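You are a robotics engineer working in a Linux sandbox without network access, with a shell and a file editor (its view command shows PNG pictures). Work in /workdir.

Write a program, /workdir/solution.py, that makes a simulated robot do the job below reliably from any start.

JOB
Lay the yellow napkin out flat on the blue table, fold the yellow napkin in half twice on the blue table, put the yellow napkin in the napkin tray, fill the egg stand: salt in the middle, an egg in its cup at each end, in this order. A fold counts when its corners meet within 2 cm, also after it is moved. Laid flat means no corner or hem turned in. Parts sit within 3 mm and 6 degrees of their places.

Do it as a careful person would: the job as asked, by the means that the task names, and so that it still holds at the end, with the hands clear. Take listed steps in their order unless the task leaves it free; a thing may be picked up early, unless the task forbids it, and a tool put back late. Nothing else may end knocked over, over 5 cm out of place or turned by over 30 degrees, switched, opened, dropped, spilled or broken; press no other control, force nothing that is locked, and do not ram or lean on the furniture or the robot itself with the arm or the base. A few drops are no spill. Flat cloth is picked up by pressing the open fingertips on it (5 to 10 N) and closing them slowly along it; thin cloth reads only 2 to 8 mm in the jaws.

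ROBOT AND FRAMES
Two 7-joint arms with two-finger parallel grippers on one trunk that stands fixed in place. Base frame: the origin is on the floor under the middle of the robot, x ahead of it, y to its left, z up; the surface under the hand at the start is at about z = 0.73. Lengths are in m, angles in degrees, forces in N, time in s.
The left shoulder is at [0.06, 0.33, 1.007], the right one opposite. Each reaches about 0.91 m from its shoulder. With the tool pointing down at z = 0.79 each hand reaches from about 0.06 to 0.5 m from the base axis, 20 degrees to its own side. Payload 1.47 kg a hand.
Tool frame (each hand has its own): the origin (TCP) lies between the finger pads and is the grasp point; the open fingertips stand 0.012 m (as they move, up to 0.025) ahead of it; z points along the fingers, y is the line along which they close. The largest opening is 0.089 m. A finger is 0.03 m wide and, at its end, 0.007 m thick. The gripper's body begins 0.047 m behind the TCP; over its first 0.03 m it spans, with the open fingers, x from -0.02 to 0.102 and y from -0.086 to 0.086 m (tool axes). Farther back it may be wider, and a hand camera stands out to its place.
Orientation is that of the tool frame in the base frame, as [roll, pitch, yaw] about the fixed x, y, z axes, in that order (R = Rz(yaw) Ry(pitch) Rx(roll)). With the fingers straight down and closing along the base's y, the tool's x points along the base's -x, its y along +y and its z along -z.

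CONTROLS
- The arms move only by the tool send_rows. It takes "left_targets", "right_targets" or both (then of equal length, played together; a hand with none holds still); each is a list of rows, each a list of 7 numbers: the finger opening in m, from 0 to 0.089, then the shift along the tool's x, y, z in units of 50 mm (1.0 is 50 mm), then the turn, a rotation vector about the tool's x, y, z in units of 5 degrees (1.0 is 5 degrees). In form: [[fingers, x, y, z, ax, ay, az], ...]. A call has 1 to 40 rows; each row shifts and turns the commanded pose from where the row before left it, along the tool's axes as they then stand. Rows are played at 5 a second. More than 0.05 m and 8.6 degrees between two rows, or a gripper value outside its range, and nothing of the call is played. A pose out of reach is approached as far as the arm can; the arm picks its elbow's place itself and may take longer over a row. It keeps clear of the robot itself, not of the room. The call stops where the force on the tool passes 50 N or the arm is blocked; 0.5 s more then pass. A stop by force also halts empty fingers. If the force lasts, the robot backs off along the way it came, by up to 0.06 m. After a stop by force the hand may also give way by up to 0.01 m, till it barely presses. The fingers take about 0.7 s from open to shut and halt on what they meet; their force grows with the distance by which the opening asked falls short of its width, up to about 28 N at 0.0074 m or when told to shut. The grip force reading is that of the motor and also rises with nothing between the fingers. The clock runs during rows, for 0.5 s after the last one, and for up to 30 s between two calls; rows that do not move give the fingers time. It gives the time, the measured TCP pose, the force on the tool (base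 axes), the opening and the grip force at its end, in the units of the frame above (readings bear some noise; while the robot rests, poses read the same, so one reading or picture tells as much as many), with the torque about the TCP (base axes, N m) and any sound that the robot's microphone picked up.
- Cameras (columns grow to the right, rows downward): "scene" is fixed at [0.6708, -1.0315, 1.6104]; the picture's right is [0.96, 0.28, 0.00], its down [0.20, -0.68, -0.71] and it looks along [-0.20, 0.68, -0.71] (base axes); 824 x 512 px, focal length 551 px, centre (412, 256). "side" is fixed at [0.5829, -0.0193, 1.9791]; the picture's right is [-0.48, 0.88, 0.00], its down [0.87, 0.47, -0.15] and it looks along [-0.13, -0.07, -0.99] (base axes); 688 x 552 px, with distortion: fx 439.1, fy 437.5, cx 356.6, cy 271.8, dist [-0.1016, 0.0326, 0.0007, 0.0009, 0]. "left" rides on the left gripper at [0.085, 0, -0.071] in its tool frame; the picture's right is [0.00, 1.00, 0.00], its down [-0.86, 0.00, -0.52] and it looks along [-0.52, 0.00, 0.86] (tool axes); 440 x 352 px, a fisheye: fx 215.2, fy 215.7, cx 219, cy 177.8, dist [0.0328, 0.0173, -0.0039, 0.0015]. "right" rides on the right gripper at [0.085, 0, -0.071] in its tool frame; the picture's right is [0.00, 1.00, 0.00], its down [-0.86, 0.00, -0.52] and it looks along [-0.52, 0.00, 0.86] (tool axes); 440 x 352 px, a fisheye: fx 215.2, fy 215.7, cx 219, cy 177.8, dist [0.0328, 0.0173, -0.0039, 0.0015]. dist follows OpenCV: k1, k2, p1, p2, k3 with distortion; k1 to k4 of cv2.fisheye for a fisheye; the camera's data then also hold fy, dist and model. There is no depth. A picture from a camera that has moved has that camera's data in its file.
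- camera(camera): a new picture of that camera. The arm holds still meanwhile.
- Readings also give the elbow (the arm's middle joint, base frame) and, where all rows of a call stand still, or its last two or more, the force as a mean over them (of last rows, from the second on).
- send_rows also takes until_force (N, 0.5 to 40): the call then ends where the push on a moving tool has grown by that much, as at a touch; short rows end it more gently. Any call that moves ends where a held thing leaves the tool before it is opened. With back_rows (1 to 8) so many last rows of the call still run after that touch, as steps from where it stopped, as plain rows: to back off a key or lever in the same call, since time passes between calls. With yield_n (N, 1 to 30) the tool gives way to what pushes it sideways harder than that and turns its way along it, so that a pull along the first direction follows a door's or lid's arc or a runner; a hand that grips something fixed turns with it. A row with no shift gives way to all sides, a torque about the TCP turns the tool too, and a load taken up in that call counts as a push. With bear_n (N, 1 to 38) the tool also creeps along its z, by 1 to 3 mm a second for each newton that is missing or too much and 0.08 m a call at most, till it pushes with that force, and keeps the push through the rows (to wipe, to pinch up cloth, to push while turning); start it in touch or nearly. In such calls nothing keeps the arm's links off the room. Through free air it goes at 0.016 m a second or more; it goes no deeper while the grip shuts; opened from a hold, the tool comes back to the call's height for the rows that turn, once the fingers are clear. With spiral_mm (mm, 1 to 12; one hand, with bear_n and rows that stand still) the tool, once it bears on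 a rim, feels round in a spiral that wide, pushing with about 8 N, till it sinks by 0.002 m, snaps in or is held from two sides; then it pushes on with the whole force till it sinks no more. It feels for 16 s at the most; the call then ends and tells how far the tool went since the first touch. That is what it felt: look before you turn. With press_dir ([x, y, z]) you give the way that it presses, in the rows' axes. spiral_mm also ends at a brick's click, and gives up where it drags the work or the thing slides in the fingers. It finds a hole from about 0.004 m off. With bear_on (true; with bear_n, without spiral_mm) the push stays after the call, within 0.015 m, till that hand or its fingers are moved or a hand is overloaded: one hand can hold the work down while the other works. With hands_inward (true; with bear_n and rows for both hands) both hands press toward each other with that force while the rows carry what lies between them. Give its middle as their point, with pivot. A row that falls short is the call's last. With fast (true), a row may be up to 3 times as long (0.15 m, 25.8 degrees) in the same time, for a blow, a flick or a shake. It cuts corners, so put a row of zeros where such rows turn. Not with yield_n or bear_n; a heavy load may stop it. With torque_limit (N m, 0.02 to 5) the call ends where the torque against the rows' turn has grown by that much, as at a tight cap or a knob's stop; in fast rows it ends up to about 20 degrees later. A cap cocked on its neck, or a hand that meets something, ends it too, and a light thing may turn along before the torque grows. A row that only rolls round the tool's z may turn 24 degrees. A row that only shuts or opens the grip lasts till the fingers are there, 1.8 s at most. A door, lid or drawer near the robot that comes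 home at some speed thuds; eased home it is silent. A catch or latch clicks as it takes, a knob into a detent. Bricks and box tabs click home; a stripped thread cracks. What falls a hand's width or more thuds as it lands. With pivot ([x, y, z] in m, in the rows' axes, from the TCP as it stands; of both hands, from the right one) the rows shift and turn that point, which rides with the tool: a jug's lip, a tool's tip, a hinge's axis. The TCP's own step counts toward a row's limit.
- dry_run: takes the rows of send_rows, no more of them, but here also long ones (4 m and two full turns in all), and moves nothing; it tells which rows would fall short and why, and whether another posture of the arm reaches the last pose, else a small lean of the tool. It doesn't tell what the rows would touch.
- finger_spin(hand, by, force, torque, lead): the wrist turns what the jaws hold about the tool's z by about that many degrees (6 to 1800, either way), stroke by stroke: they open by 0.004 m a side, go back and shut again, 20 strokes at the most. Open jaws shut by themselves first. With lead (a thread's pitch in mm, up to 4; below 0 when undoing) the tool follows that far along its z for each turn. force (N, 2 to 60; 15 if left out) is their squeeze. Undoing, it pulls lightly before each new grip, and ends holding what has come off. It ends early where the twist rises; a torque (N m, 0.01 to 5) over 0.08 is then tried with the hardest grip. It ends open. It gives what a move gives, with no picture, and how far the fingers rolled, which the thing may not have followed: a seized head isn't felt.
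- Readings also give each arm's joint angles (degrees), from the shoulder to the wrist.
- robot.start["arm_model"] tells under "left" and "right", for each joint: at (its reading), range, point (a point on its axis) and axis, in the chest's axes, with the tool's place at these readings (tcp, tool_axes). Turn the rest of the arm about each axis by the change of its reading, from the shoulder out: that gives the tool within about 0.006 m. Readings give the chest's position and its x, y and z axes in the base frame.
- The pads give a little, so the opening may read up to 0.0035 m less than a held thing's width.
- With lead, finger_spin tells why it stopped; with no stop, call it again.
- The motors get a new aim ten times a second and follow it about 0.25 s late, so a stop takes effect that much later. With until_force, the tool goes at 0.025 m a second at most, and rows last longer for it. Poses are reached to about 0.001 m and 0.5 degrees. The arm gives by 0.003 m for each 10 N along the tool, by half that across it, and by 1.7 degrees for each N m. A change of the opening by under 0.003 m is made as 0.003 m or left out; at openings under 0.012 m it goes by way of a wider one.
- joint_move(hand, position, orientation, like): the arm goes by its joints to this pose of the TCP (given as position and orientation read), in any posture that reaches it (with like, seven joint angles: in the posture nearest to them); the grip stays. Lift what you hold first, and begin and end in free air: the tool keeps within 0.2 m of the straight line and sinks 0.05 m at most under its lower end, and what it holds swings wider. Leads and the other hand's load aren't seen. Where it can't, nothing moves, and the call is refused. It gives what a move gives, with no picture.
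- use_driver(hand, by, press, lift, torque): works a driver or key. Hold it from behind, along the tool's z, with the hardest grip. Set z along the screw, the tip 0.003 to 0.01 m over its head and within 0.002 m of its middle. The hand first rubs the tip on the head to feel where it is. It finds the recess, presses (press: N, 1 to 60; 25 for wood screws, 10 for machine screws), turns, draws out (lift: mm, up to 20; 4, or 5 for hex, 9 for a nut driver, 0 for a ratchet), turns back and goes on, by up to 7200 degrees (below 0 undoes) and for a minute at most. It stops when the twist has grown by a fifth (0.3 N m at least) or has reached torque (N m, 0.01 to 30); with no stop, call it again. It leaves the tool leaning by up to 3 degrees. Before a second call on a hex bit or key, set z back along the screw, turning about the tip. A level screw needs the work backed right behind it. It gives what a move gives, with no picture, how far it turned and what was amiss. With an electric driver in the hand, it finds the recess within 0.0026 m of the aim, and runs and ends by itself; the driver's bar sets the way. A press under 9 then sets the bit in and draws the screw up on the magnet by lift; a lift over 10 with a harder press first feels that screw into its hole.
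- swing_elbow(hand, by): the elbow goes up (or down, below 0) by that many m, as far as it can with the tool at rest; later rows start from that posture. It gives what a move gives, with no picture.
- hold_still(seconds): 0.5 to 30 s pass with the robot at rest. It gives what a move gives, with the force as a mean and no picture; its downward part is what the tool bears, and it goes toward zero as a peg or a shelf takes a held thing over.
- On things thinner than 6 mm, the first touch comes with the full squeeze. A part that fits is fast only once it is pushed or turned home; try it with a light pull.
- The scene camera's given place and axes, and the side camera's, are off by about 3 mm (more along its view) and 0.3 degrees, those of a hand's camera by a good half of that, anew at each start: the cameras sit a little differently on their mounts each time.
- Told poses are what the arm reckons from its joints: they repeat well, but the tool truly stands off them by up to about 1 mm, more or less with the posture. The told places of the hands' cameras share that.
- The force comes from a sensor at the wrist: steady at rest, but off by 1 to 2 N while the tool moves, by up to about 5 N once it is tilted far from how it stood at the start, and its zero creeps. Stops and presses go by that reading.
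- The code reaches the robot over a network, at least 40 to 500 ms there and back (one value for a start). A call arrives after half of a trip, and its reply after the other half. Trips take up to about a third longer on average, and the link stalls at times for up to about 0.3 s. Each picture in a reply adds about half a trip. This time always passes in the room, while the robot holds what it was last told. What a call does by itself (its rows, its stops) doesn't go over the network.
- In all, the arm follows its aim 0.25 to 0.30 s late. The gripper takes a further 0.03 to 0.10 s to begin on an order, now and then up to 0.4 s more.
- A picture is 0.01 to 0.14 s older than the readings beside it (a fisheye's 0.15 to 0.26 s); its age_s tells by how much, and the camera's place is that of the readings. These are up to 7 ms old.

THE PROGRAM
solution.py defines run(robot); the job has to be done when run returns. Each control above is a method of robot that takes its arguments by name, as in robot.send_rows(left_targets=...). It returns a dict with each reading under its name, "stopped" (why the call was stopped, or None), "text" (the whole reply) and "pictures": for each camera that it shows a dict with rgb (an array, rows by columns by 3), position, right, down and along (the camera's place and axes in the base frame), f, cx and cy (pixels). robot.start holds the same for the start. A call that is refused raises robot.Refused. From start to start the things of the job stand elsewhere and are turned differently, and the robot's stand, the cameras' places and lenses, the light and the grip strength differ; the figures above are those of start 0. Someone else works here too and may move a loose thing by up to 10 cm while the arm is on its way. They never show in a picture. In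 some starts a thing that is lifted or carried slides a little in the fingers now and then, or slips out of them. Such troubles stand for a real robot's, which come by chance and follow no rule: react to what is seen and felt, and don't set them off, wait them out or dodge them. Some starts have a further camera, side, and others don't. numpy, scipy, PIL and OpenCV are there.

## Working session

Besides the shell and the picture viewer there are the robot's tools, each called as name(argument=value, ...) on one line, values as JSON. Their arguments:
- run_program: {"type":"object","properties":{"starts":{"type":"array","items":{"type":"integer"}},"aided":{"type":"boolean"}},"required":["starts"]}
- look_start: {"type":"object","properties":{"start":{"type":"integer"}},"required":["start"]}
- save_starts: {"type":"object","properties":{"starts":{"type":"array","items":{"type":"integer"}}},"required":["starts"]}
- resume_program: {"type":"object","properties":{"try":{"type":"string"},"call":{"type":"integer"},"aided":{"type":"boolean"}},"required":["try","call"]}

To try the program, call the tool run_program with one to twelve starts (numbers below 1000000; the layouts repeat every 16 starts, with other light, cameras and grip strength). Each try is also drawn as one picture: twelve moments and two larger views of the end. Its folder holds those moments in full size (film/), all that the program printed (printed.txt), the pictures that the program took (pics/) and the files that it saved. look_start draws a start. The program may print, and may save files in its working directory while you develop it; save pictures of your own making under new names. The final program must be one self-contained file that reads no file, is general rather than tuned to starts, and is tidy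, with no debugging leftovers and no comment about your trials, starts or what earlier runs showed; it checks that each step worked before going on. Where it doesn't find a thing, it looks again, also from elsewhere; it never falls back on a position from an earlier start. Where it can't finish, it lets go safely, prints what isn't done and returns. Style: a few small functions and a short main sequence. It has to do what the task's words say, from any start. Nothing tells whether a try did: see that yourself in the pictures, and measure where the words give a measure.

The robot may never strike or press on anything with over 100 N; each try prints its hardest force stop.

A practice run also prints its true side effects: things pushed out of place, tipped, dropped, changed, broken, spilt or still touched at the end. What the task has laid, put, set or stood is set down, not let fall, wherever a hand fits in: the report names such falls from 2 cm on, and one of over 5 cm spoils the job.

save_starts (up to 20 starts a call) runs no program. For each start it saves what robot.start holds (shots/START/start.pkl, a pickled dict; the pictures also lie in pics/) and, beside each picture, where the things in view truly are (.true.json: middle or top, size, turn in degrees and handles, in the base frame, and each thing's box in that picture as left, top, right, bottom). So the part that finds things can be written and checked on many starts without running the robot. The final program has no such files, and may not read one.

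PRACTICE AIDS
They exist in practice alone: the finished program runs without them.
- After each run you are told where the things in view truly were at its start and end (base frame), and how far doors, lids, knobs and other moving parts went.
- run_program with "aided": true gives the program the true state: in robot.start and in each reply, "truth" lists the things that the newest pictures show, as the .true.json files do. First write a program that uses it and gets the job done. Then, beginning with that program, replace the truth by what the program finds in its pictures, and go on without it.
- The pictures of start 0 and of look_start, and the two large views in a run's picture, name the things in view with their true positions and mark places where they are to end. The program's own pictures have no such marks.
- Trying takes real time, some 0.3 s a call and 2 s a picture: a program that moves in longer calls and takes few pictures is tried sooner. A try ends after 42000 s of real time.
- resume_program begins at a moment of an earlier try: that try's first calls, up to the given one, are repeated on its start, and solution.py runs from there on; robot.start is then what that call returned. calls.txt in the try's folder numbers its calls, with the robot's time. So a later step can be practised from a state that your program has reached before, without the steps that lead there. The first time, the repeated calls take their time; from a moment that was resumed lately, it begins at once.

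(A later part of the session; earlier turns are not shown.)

View /workdir/v/m.png

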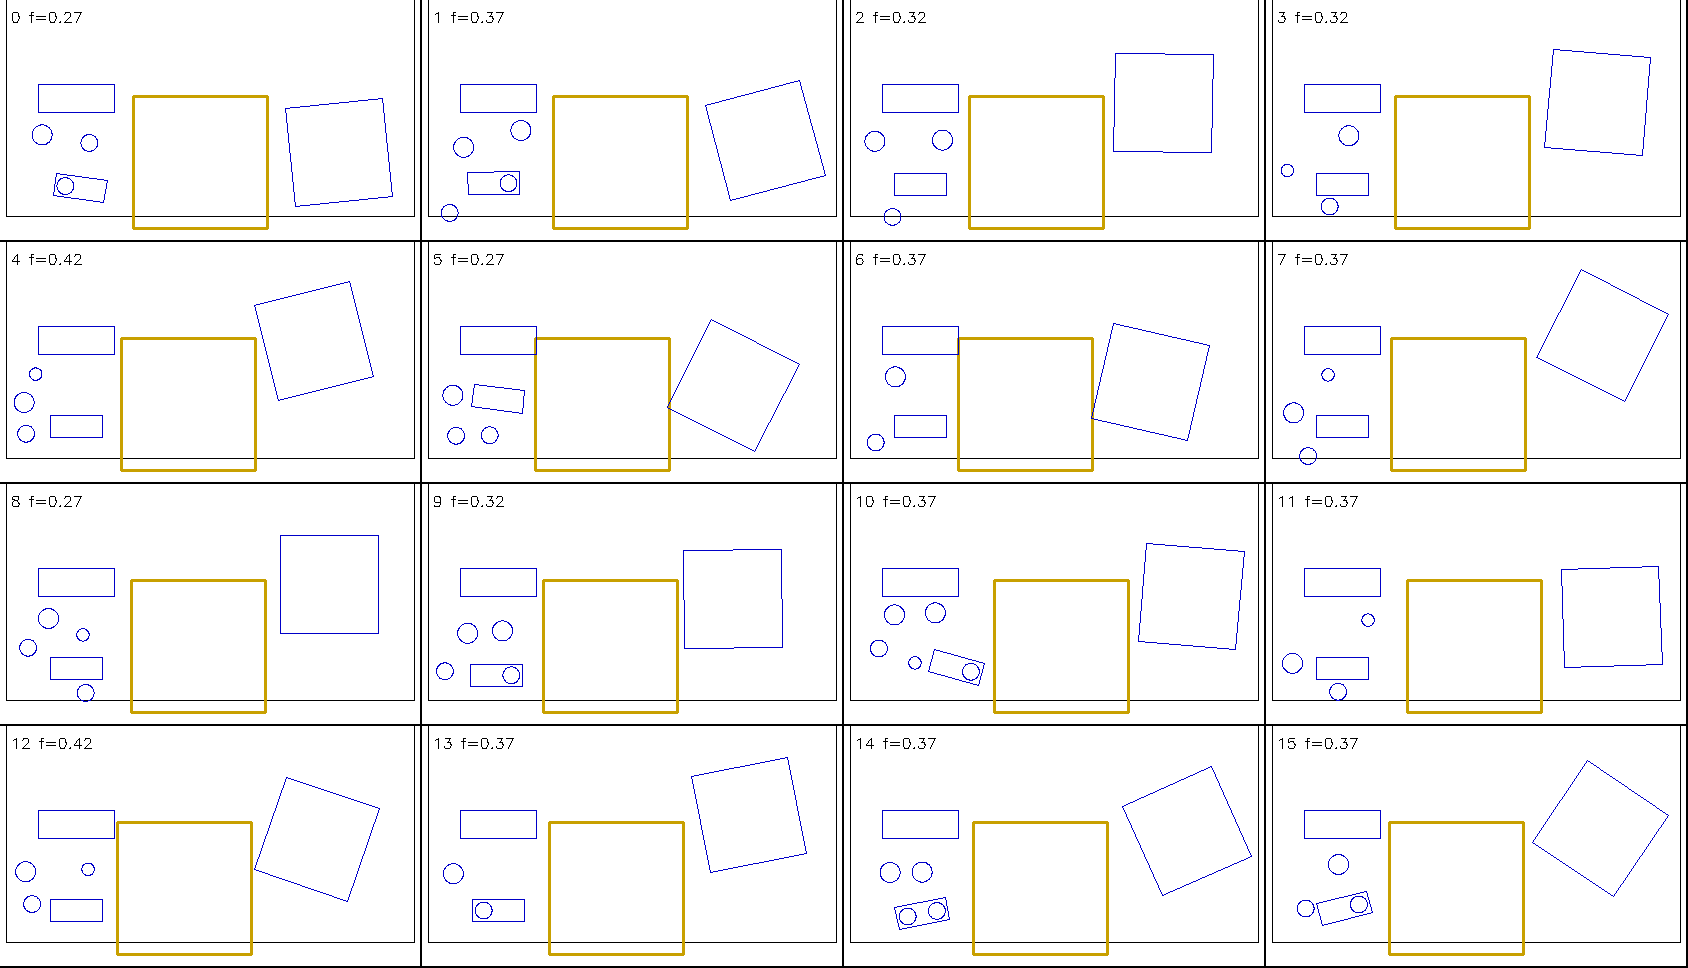

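```bash
cd /workdir && ls && wc -l src/* && cat build.sh x.sh && cat src/a_head.py src/b_arms.py src/c_vision.py
```

```text
bak
build.sh
dev
exp
mont.py
pics
plot_layouts.py
runs
shots
solution.py
src
start0
v
x.sh
   51 src/a_head.py
  133 src/b_arms.py
  101 src/c_vision.py
  215 src/d_things.py
  364 src/e_place.py
  179 src/f_napkin.py
  276 src/g_cloth.py
  438 src/h_fold.py
  139 src/y_debug.py
   21 src/z_main.py
 1917 total
cd /workdir; cat src/[a-z]_*.py > solution.py; python3 -c "import solution"
cat src/[a-y]_*.py "$@" > solution.py; python3 -c "import solution"
"""Lays out, folds and stows the napkin, then fills the egg stand."""
import collections
import contextlib
import itertools

import cv2
import numpy as np
from scipy import ndimage, optimize, spatial
from scipy.spatial.transform import Rotation

HANDS = ('left', 'right')
SIDE = {'left': 1, 'right': -1}
TABLE = 0.73
OPEN = 0.089
TIPS = 0.026            # from the TCP to the tips of nearly shut fingers
CLOTH = 0.33            # the napkin's side
UP = np.array([0.0, 0.0, 1.0])


class Failed(Exception):
    """A step that cannot be finished."""


def unit(v):
    return np.asarray(v, float) / max(np.linalg.norm(v), 1e-9)


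def heading(degrees):
    return np.array([np.cos(np.radians(degrees)), np.sin(np.radians(degrees))])


def bearing(v):
    return np.degrees(np.arctan2(v[1], v[0]))


def wrapped(degrees):
    return (degrees + 180) % 360 - 180


def at(xy, z):
    return np.array([xy[0], xy[1], z])


def best(choices):
    """The (merit, choice) pair with the most merit."""
    return max(choices, key=lambda pair: pair[0])


def turn(axis, degrees):
    return Rotation.from_rotvec(unit(axis) * np.radians(degrees)).as_matrix()


# ---------------------------------------------------------------- arms

def down(yaw):
    """Fingers down; at yaw 0 they close along y and the camera is on the robot's side."""
    return turn(UP, yaw) @ np.diag([-1.0, 1.0, -1.0])


def from_shoulder(hand, p):
    return np.asarray(p) - [0.06, 0.33 * SIDE[hand], 1.007]


def in_reach(hand, p, axes):
    pointing = axes[..., 2]
    v = from_shoulder(hand, p) - 0.247 * pointing
    return np.hypot((v * pointing).sum(-1), np.linalg.norm(np.cross(v, pointing), axis=-1) - 0.076) < 0.622


def reaching(hand, p, yaw):
    """Fingers down, and leaning outward no more than the reach demands."""
    v = from_shoulder(hand, p)
    choices = Rotation.from_rotvec(np.outer(np.radians(range(0, 80, 2)), unit([v[1], -v[0], 0]))).as_matrix() @ down(yaw)
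    return choices[np.argmax(np.r_[in_reach(hand, p, choices)[:-1], True])]


def wrist_allows(hand, xy, yaw):
    """Whether the wrist's last joint keeps off its ends with the hand at this place and yaw."""
    return abs(SIDE[hand] * (yaw - bearing(from_shoulder(hand, at(xy, 0)))) - 180) < 173


def pack(hand, p, axes, opening):
    """A pose as numbers to interpolate: position, lean (a rotation vector), the wrist's yaw, opening."""
    axis = np.cross(-UP, axes[:, 2])
    lean = unit(axis) * np.arctan2(np.linalg.norm(axis), -axes[2, 2])
    yaw = bearing(-(Rotation.from_rotvec(-lean).as_matrix() @ axes)[:, 0])
    return np.r_[p, lean, np.radians(SIDE[hand] * ((SIDE[hand] * yaw + 20) % 360 - 20)), opening]


def unpack(v):
    return v[:3], Rotation.from_rotvec(v[3:6]).as_matrix() @ down(np.degrees(v[6])), v[7]


def hand_points(p, axes, opening):
    """Points on the fingers, body and camera of a hand in this pose."""
    fingers = [(x, side * (opening / 2 + out), z) for x in (-0.015, 0, 0.015) for side in (-1, 1)
               for out, z in ((0.007, TIPS), (0.015, 0), (0.03, -0.025), (0.042, -0.047))]
    body = [(x, y, z) for x in (-0.035, 0, 0.035) for y in np.linspace(-0.06, 0.06, 5) for z in (-0.085, -0.115)]
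    camera = [(x, y, z) for x, z in ((0.07, -0.06), (0.102, -0.047), (0.11, -0.085)) for y in (-0.025, 0, 0.025)]
    return p + np.array(fingers + body + camera) @ axes.T


class Arms:
    """Moves the hands along straight lines in the base frame and keeps the last readings."""

    def __init__(self, robot):
        self.robot = robot
        self.state = dict(robot.start)
        self.grip = {h: min(OPEN, self.state[h + '_width']) for h in HANDS}
        self.lens_offset = {h: np.zeros(3) for h in HANDS}
        self.hue = {}

    def position(self, hand):
        return np.array(self.state[hand + '_position'], float)

    def axes(self, hand):
        return Rotation.from_euler('xyz', self.state[hand + '_orientation'], degrees=True).as_matrix()

    def width(self, hand):
        return self.state[hand + '_width']

    def picture(self, hand):
        self.state.update(self.robot.camera(camera=hand))
        pic = self.state['pictures'][hand]
        return dict(pic, position=pic['position'] + self.axes(hand) @ self.lens_offset[hand],
                    hue=self.hue.setdefault(hand, table_hue(pic)))

    def rows(self, legs, step, swing):
        now = {h: (self.position(h), self.axes(h), self.grip[h]) for h in HANDS if any(h in leg for leg in legs)}
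        rows = {h: [] for h in now}
        for leg in legs:
            goal = {h: tuple(old if new is None else new for old, new in
                             itertools.zip_longest(now[h], leg.get(h, ()))) for h in now}
            ends = {h: (pack(h, *now[h]), pack(h, *goal[h])) for h in now}
            count = max([leg.get('rows', 1)] + [int(np.ceil(max(
                np.linalg.norm((b - a)[:3]) / leg.get('step', step),
                np.degrees(np.hypot(np.linalg.norm((b - a)[3:6]) * 1.3, (b - a)[6] * 1.05)) / swing))) for a, b in ends.values()])
            for h, (a, b) in ends.items():
                for p, axes, opening in map(unpack, np.linspace(a, b, count + 1)[1:]):
                    last_p, last_axes, _ = now[h]
                    twist = Rotation.from_matrix(last_axes.T @ axes).as_rotvec(degrees=True)
                    rows[h].append(np.r_[np.clip(opening, 0, OPEN), last_axes.T @ (p - last_p) / 0.05, twist / 5].tolist())
                    now[h] = (p, axes, opening)
        return rows, {h: pose[0] for h, pose in now.items()}

    def move(self, *legs, step=0.048, **options):
        """Each leg maps hands to (position, axes, opening); None keeps a value. Returns what cut the move short."""
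        rows, goals = self.rows(legs, step, 22 if options.get('fast') else 8)
        for i in range(0, len(next(iter(rows.values()))), 40):
            part = {h: r[i:i + 40] for h, r in rows.items()}
            self.state.update(self.robot.send_rows(**{h + '_targets': r for h, r in part.items()}, **options))
            if self.state['stopped']:
                log('STOP', self.state['stopped'])
                return self.state['stopped']
            self.grip.update({h: r[-1][0] for h, r in part.items()})
        if any(np.linalg.norm(self.position(h) - goal) > 0.015 for h, goal in goals.items()):
            log('SHORT', {h: np.round(self.position(h) - goal, 3).tolist() for h, goal in goals.items()}, repr([l for l in self.state['text'].split('\n') if 'short' in l]))
            return 'out of reach'

    def travel(self, *legs):
        """A quick move through free air that comes to rest after each leg."""
        return self.move(*(part for leg in legs for part in (leg, {})), {}, step=0.09, fast=True)

    def can(self, *legs):
        rows, _ = self.rows(legs, 0.09, 22)
        text = self.robot.dry_run(**{h + '_targets': r[:40] for h, r in rows.items()})['text']
        if 'fall short' in text:
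            log('CANNOT', text)
        return 'fall short' not in text

    def settle(self, poses):
        """Takes empty hands to these poses high over the table, by the joints if an arm has wound itself up."""
        self.travel(poses)
        for hand in [*poses] * 2:
            p, axes, _ = poses[hand]
            inward = -SIDE[hand] * bearing(from_shoulder(hand, p))
            like = [inward, 0, 0, 110, 0, 70, inward - 180 + SIDE[hand] * np.degrees(pack(hand, p, axes, 0)[6])]
            strain = np.abs(np.subtract(self.state[hand + '_joint angles'], like))[[0, 2, 3, 6]].max()
            if strain > 85 or np.linalg.norm(self.position(hand) - p) > 0.015:
                log('WOUND', hand, np.round(self.state[hand + '_joint angles']), np.round(like), self.position(hand) - p)
                with contextlib.suppress(self.robot.Refused):
                    angles = Rotation.from_matrix(axes).as_euler('xyz', degrees=True)
                    self.state.update(self.robot.joint_move(hand=hand, position=list(p), orientation=list(angles), like=like))
                    log('UNWOUND', hand, np.round(self.state[hand + '_joint angles']))

# ---------------------------------------------------------------- pictures

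def project(pic, points):
    """Pixel (column, row) of base-frame points in a hand camera's fisheye picture."""
    v = np.asarray(points, float) - pic['position']
    x, y, z = v @ pic['right'], v @ pic['down'], v @ pic['along']
    r = np.maximum(np.hypot(x, y), 1e-9)
    angle = np.arctan2(r, z)
    scale = angle * np.polyval([*pic['dist'][::-1], 1], angle ** 2) / r
    return np.stack([pic['cx'] + pic['f'] * scale * x, pic['cy'] + pic['fy'] * scale * y], -1) - 0.5


def log_colours(pic):
    r, g, b = np.log(cv2.GaussianBlur(pic['rgb'].astype(np.float32), (0, 0), 0.6) + 4).transpose(2, 0, 1)
    return np.dstack([r - g, g - b, g])


def table_hue(pic):
    """Redness and yellowness of the table, the bluest wide surface in a picture from well above it."""
    upper = log_colours(pic)[:210, 60:380].reshape(-1, 3)
    upper = upper[upper[:, 2] > np.log(55), :2]
    return np.median(upper[upper.sum(1) < np.percentile(upper.sum(1), 10) + 0.15], 0)


def tints(pic):
    """Per pixel, against the table's blue: redness, yellowness and brightness (log ratios)."""
    colours = log_colours(pic)
    upper = colours[:210, 60:380].reshape(-1, 3)
    off = np.abs(upper[:, :2] - pic['hue']).sum(1) + (upper[:, 2] < np.log(55))
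    return colours - np.r_[pic['hue'], np.median(upper[off <= max(0.08, np.percentile(off, 3)), 2])].astype(np.float32)


class Overhead:
    """A picture laid onto a level plane: rows run along x, columns along y."""

    def __init__(self, pic, centre, half, z=TABLE, cell=0.001):
        self.cell, self.origin, self.z, self.lens = cell, np.asarray(centre[:2]) - half, z, pic['position']
        self.pic = pic  # debug
        count = np.round(2 * np.broadcast_to(half, 2) / cell).astype(int)
        self.xy = self.origin + cell * np.moveaxis(np.indices(count), 0, -1)
        self.uv = project(pic, np.dstack([self.xy, np.full(count, z)])).astype(np.float32)
        self.red, self.yellow, self.light = cv2.remap(tints(pic), self.uv, None, cv2.INTER_LINEAR,
                                                      borderValue=(0, 0, -9)).transpose(2, 0, 1)

    def sample(self, image, xy):
        return ndimage.map_coordinates(image, np.moveaxis((xy - self.origin) / self.cell, -1, 0), order=1)

    def silhouette(self, points):
        """The polygon, counterclockwise, that a convex body covers in this view."""
        rays = points - self.lens
        flat = (self.lens + rays * (self.z - self.lens[2]) / rays[:, 2:])[:, :2]
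        return flat[cv2.convexHull(flat.astype(np.float32), returnPoints=False)[:, 0]]

    def covered(self, polygon, margin=0.0):
        mask = np.zeros(self.red.shape, np.uint8)
        cv2.fillPoly(mask, [np.round((polygon - self.origin) / self.cell).astype(np.int32)[:, ::-1]], 1)
        return morph(mask, cv2.MORPH_DILATE, round(margin / self.cell))


def disc(radius):
    return cv2.getStructuringElement(cv2.MORPH_ELLIPSE, (2 * radius + 1,) * 2)


def morph(mask, operation, radius):
    return cv2.morphologyEx(mask.astype(np.uint8), operation, disc(radius)) > 0


def napkin_mask(view, things=()):
    """The yellow cloth with its white stripes, which these things beside it must not be taken for."""
    yellow = morph((view.yellow > 0.42) & (view.yellow > 1.6 * view.red) & (view.light > -1.2), cv2.MORPH_OPEN, 2)
    wood = morph((view.red > 0.33) & (view.yellow < 1.35 * view.red), cv2.MORPH_OPEN, 4)
    pale = (view.red + view.yellow > 0.25) & (view.light > -0.7) & ~morph(wood, cv2.MORPH_DILATE, 3)
    for thing in things:
        pale &= ~view.covered(view.silhouette(thing.body()), 0.005) | (thing.kind == 'tray')
    rim = view.red + view.yellow > 0.45 * cv2.dilate(view.red + view.yellow, disc(3))
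    mask = morph(yellow | (pale & rim & morph(yellow, cv2.MORPH_DILATE, 16)), cv2.MORPH_CLOSE, 2)
    labels, count = ndimage.label(morph(mask, cv2.MORPH_OPEN, 1))
    if count == 0:
        return mask
    return ndimage.binary_fill_holes(labels == 1 + np.argmax(ndimage.sum(yellow, labels, range(1, count + 1))))


def trace(view, mask):
    """The mask's outline in the base frame, counterclockwise, a point every millimetre."""
    ring = max(cv2.findContours(mask.astype(np.uint8), cv2.RETR_EXTERNAL, cv2.CHAIN_APPROX_NONE)[0], key=len)
    ring = ndimage.gaussian_filter1d(view.origin + view.cell * ring[:, 0, ::-1], 1.2, axis=0, mode='wrap')
    ring = ring if cv2.contourArea(ring.astype(np.float32), True) > 0 else ring[::-1]
    return resample(ring)


def resample(polygon, count=None):
    """Evenly spaced points round a polygon: so many, or one every millimetre."""
    closed = np.r_[polygon, polygon[:1]]
    way = np.r_[0, np.cumsum(np.linalg.norm(np.diff(closed, axis=0), axis=1))]
    stops = np.linspace(0, way[-1], count or max(3, round(way[-1] / 0.001)), endpoint=False)
    return np.stack([np.interp(stops, way, closed[:, k]) for k in (0, 1)], 1)


def cross(a, b):
    return a[..., 0] * b[..., 1] - a[..., 1] * b[..., 0]
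```

```bash
cd /workdir && cat src/d_things.py
```

```text
# ---------------------------------------------------------------- finding the rigid things

BLOCKS = {'tray': (0.245, 0.245, 0.028), 'stand': (0.192, 0.068, 0.02), 'holder': (0.128, 0.056, 0.02)}
PROFILES = {                                              # (radius, height) from the foot up
    'cup': [(0.018, 0), (0.018, 0.008), (0.009, 0.014), (0.009, 0.019), (0.019, 0.026), (0.0235, 0.035), (0.025, 0.047)],
    'salt': [(0.014, 0), (0.0155, 0.002), (0.0155, 0.048), (0.011, 0.052), (0.011, 0.061)],
    'egg': [(0.021 * np.sin(t) * (1 + 0.1 * np.cos(t)), 0.028 * (1 - np.cos(t))) for t in np.linspace(0, np.pi, 21)]}
RADIUS = {'cup': 0.025, 'egg': 0.021, 'salt': 0.0155}
WIDEST = {'cup': 0.047, 'egg': 0.028, 'salt': 0.049}      # height of the outline that is seen from above
WAIST = {'cup': 0.045, 'egg': 0.025, 'salt': 0.038}       # where the pads take a thing
LYING_TILT = {'cup': 80, 'egg': 92, 'salt': 90}
SEATS = {('holder', 'egg'): TABLE + 0.004, ('stand', 'salt'): TABLE + 0.0105,
         ('stand', 'cup'): TABLE + 0.0105, ('stand', 'egg'): TABLE + 0.035}
CIRCLE = np.array([heading(a) for a in range(0, 360, 4)])


def box(centre, size, yaw):
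    a, b = heading(yaw) * size[0] / 2, heading(yaw + 90) * size[1] / 2
    return np.asarray(centre[:2]) + np.array([a + b, b - a, -a - b, a - b])


BODIES = {**{kind: np.array([at(r * way, z) for r, z in rings for way in CIRCLE[::3]]) for kind, rings in PROFILES.items()},
          **{kind: np.array([at(p, z) for p in box((0, 0), size, 0) for z in (0, size[2])]) for kind, size in BLOCKS.items()}}


def height(kind):
    return BODIES[kind][:, 2].max()


class Thing:
    """A thing's kind and the place of its waist. A lying thing's yaw is the way in which its top lies."""

    def __init__(self, kind, xy, yaw=0.0, foot=TABLE, lying=False):
        self.kind, self.xy, self.yaw, self.foot, self.lying = kind, np.array(xy, float), yaw, foot, lying

    def axes(self):
        return turn(UP, self.yaw) @ turn((0, 1, 0), LYING_TILT[self.kind] if self.lying else 0)

    def waist(self):
        return at(self.xy, self.foot + (RADIUS[self.kind] if self.lying else WAIST.get(self.kind, 0)))

    def body(self):
        return (BODIES[self.kind] - UP * WAIST.get(self.kind, 0)) @ self.axes().T + self.waist()

    def top(self):
        return self.foot + (2 * RADIUS[self.kind] if self.lying else height(self.kind))

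    def gap(self, points):
        """Distance of points on the table from this thing."""
        if self.kind in BLOCKS:
            return gap(box(self.xy, BLOCKS[self.kind], self.yaw), points)
        if self.lying:
            middle = self.xy + heading(self.yaw) * (height(self.kind) / 2 - WAIST[self.kind])
            return gap(box(middle, (height(self.kind), 2 * RADIUS[self.kind]), self.yaw), points)
        return np.linalg.norm(points - self.xy, axis=-1) - RADIUS[self.kind]


def gap(polygon, points):
    """Distance of points from a convex counterclockwise polygon; below 0 inside it."""
    edges = np.roll(polygon, -1, 0) - polygon
    offsets = np.asarray(points)[..., None, :] - polygon
    share = np.clip((offsets * edges).sum(-1) / (edges ** 2).sum(-1), 0, 1)
    distance = np.linalg.norm(offsets - share[..., None] * edges, axis=-1).min(-1)
    return np.where((cross(edges, offsets) > 0).all(-1), -distance, distance)


def ramp(value, low, high):
    return np.clip((value - low) / (high - low), 0, 1)


def likeness(view, kind):
    """How much each place in the view has this kind's colour, from 0 to 1."""
    red, yellow, light = view.red, view.yellow, view.light
    brown = ramp(red, 0.1, 0.35) * ramp(yellow - 1.35 * red, 0.25, 0.05)
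    pale = ramp(light, -0.55, -0.25) * ramp(red, 0.38, 0.28) * ramp(yellow, 0.45, 0.33)

    def with_gloss(blue):
        shine = cv2.morphologyEx(light, cv2.MORPH_TOPHAT, disc(5))
        return np.maximum(blue, ramp(shine, 0.15, 0.35) * ramp(red, 0.3, 0.2) * cv2.dilate(blue, disc(7)))
    return {'tray': lambda: brown * ramp(light, -1.6, -1.1) * ramp(yellow - red, -0.15, 0),
            'stand': lambda: brown * ramp(light, -0.1, -0.45),
            'egg': lambda: ramp(red, 0.2, 0.36) * ramp(yellow - red, 0.22, 0.1) * ramp(light, -0.65, -0.35),
            'holder': lambda: ramp(yellow, 0.04, 0.17) * ramp(light, -1.1, -0.8) * ramp(yellow - red, 0.25, 0.15),
            'salt': lambda: pale * ramp(red + yellow, 0.05, 0.2),
            'cup': lambda: with_gloss(ramp(-yellow, 0.03, 0.2) * ramp(light, -2.2, -1.7) * ramp(light, 0.1, -0.2))}[kind]()


def spot(view, colour, kind, allowed):
    """How well a patch of this colour has the kind's size and shape at best, and the thing at that place in the view."""
    shrink = lambda image: cv2.resize(image.astype(np.float32), None, fx=0.25, fy=0.25, interpolation=cv2.INTER_AREA)
    xy, colour, allowed = shrink(view.xy), shrink(colour), shrink(allowed) > 0.5
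    half = int(max(BLOCKS.get(kind, [0.05])) * 0.71 / (4 * view.cell)) + 4
    offsets = 4 * view.cell * (np.moveaxis(np.indices((2 * half + 1,) * 2), 0, -1) - half)
    choices = []
    for yaw in range(0, {'tray': 90, 'stand': 180, 'holder': 180}.get(kind, 1), 5):
        distance = Thing(kind, (0, 0), yaw).gap(offsets)
        inside, around = distance < 0, (distance > 0.006) & (distance < 0.016)
        score = allowed * cv2.filter2D(colour, -1, inside / inside.sum() - 0.6 * around / around.sum(), borderType=cv2.BORDER_CONSTANT)
        choices.append((score.max(), Thing(kind, xy.reshape(-1, 2)[score.argmax()], yaw)))
    return best(choices)


def climb(merit, start, steps):
    """The highest merit near these values, and the values that give it."""
    count = len(start)
    result = optimize.minimize(lambda v: -merit(start + v * steps), np.zeros(count), method='Nelder-Mead', options=dict(
        initial_simplex=np.r_[np.zeros((1, count)), np.eye(count)] - 0.25, xatol=0.03, fatol=1e-3))
    return -result.fun, start + result.x * steps


def normals(ring):
    along = np.roll(ring, -1, 0) - np.roll(ring, 1, 0)
    return along[:, ::-1] * [1, -1] / np.linalg.norm(along, axis=1, keepdims=True)


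def refine(view, colour, thing):
    """The thing shifted and turned till its silhouette lies on the colour's border, with the contrast there."""
    def placed(pose):
        return Thing(thing.kind, pose[:2], pose[2], thing.foot, thing.lying)

    def contrast(pose):
        ring = resample(view.silhouette(placed(pose).body()), 120)
        steps = normals(ring) * depth * np.array([0.3, 0.65, 1])[:, None, None]
        return np.mean(view.sample(colour, ring - steps) - view.sample(colour, ring + steps))
    pose = np.r_[thing.xy, thing.yaw]
    for depth in (0.009, 0.003):
        merit, pose = climb(contrast, pose, depth * np.array([0.5, 0.5, 400]))
    return merit, placed(pose)


def settle(view, colour, rough, others):
    """Turns a place in the view into one on the table, or in a hole of the holder or the stand."""
    def standing_on(foot):
        shift = (view.lens[:2] - rough.xy) * (foot + 0.6 * height(rough.kind) - view.z) / (view.lens[2] - view.z)
        return Thing(rough.kind, rough.xy + shift, rough.yaw, foot)
    seats = [(hole, SEATS[block.kind, rough.kind]) for block in others if (block.kind, rough.kind) in SEATS for hole in holes(block)]
    foot = next((foot for hole, foot in seats if np.linalg.norm(standing_on(foot).xy - hole) < 0.018), TABLE)
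    return refine(view, colour, standing_on(foot))[1]


def holes(block):
    return [block.xy + offset * heading(block.yaw % 180) for offset in {'holder': (-0.037, 0.037), 'stand': (0, -0.064, 0.064)}[block.kind]]


def find(view, kinds, allowed, known=()):
    """Finds these kinds one after the other, each in what the earlier ones leave unexplained."""
    found = list(known)
    napkin = morph(napkin_mask(view), cv2.MORPH_DILATE, 3)
    for kind in kinds:
        colour = likeness(view, kind) * ~napkin * (allowed | (kind != 'tray'))
        rest = colour.copy()
        for other in found:
            if (other.kind, kind) not in SEATS and not ({kind, other.kind} == {'egg', 'cup'} and other.foot > TABLE):
                rest[view.covered(view.silhouette(other.body()), 0.003)] = 0
        match, thing = spot(view, rest, kind, allowed)
        if match > (0.2 if kind == 'stand' else 0.3):
            found.append(settle(view, rest if kind == 'salt' else colour, thing, found))
    return found[len(known):]


def colour_planes(view):
    return np.stack([2 * view.red, 2 * view.yellow, view.light])


def fit_outline(view, ring, pose):
    """Lays a closed outline onto the view's edges; gives how much of it lies on them, and its x, y and yaw."""
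    ring, outward = ring @ [1, 1j], normals(ring) @ [1, 1j]
    grid = np.mgrid[-1:1:13j, -1:1:13j, -1:1:7j].reshape(3, -1).T
    for blur, reach, swing in ((0.002, 0.014, 45), (0.001, 0.004, 12), (0.0007, 0.0015, 4)):
        size = blur / view.cell
        slopes = sum(way * size * ndimage.gaussian_filter(colour_planes(view), (0, size, size), order) for way, order in ((1, (0, 1, 0)), (1j, (0, 0, 1))))
        slopes *= ~morph(view.light < -3.5, cv2.MORPH_DILATE, round(3 * size) + 3)
        poses = pose + grid * (reach, reach, swing)
        spin = np.exp(1j * np.radians(poses[:, 2:]))
        cells = np.round(((poses[:, :2] - view.origin) @ [[1], [1j]] + spin * ring) / view.cell)
        across = (slopes[:, cells.real.astype(int), cells.imag.astype(int)] / (spin * outward)).real
        merit = np.tanh(np.linalg.norm(across, axis=0) / 0.14).mean(1)
        pose = poses[merit.argmax()]
    return merit.max(), pose


def fit_circle(pic, xy, z, radius):
    """How clearly a level circle shows near this place, and its centre."""
    view = Overhead(pic, xy, 0.06, z, 0.0005)
    merit, pose = fit_outline(view, radius * CIRCLE, np.r_[xy, 0])
    rings = (radius + np.arange(-0.004, 0.003, 0.0005))[:, None, None] * CIRCLE
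    sharpness = lambda centre: sum((np.diff(view.sample(plane, centre + rings).mean(1)) ** 2).sum() for plane in colour_planes(view))
    return merit, climb(sharpness, pose[:2], 0.0015)[1]


def fit_from_above(pic, rough, floor):
    """The thing fitted closely, standing where it was seen or lying on this floor, with the merit of the fit."""
    kind, lowered = rough.kind, height(rough.kind) / 2 - WAIST[rough.kind]
    merit, centre = fit_circle(pic, rough.xy, rough.foot + WIDEST[kind], RADIUS[kind])
    choices = [(merit + 0.06, Thing(kind, centre, foot=rough.foot))]
    view = Overhead(pic, rough.xy, 0.06, floor + RADIUS[kind] + 0.002, 0.0005)
    side = np.array(PROFILES[kind])[:, ::-1] - (height(kind) / 2, 0)
    for yaw in range(0, 360, 90):
        merit, pose = fit_outline(view, resample(np.r_[side * (1, -1), side[::-1]], 90), np.r_[rough.xy, yaw])
        choices.append((merit, Thing(kind, pose[:2] - lowered * heading(pose[2]), pose[2], floor, lying=True)))
    return best(choices)


def table_edges(pic):
    """The x of the table's front edge and the y of its left edge."""
    view = Overhead(pic, (0.5, 0.1), np.array([0.35, 0.5]), cell=0.002)
    blue, napkin = (np.abs(view.red + view.yellow) < 0.16) & (view.light > -0.8), morph(napkin_mask(view), cv2.MORPH_DILATE, 1)
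    labels, count = ndimage.label(morph(blue, cv2.MORPH_OPEN, 2) | napkin)
    if count == 0:
        raise Failed('the blue table is not in view')
    table = (labels == np.bincount(labels[labels > 0]).argmax()) & (morph(blue, cv2.MORPH_OPEN, 7) | napkin)
    front = np.percentile(table.argmax(0)[table.any(0)], 40)
    left = np.percentile((table.shape[1] - 1 - table[:, ::-1].argmax(1))[table.any(1)], 80)
    return view.origin + view.cell * np.array([front + 3, left])
```

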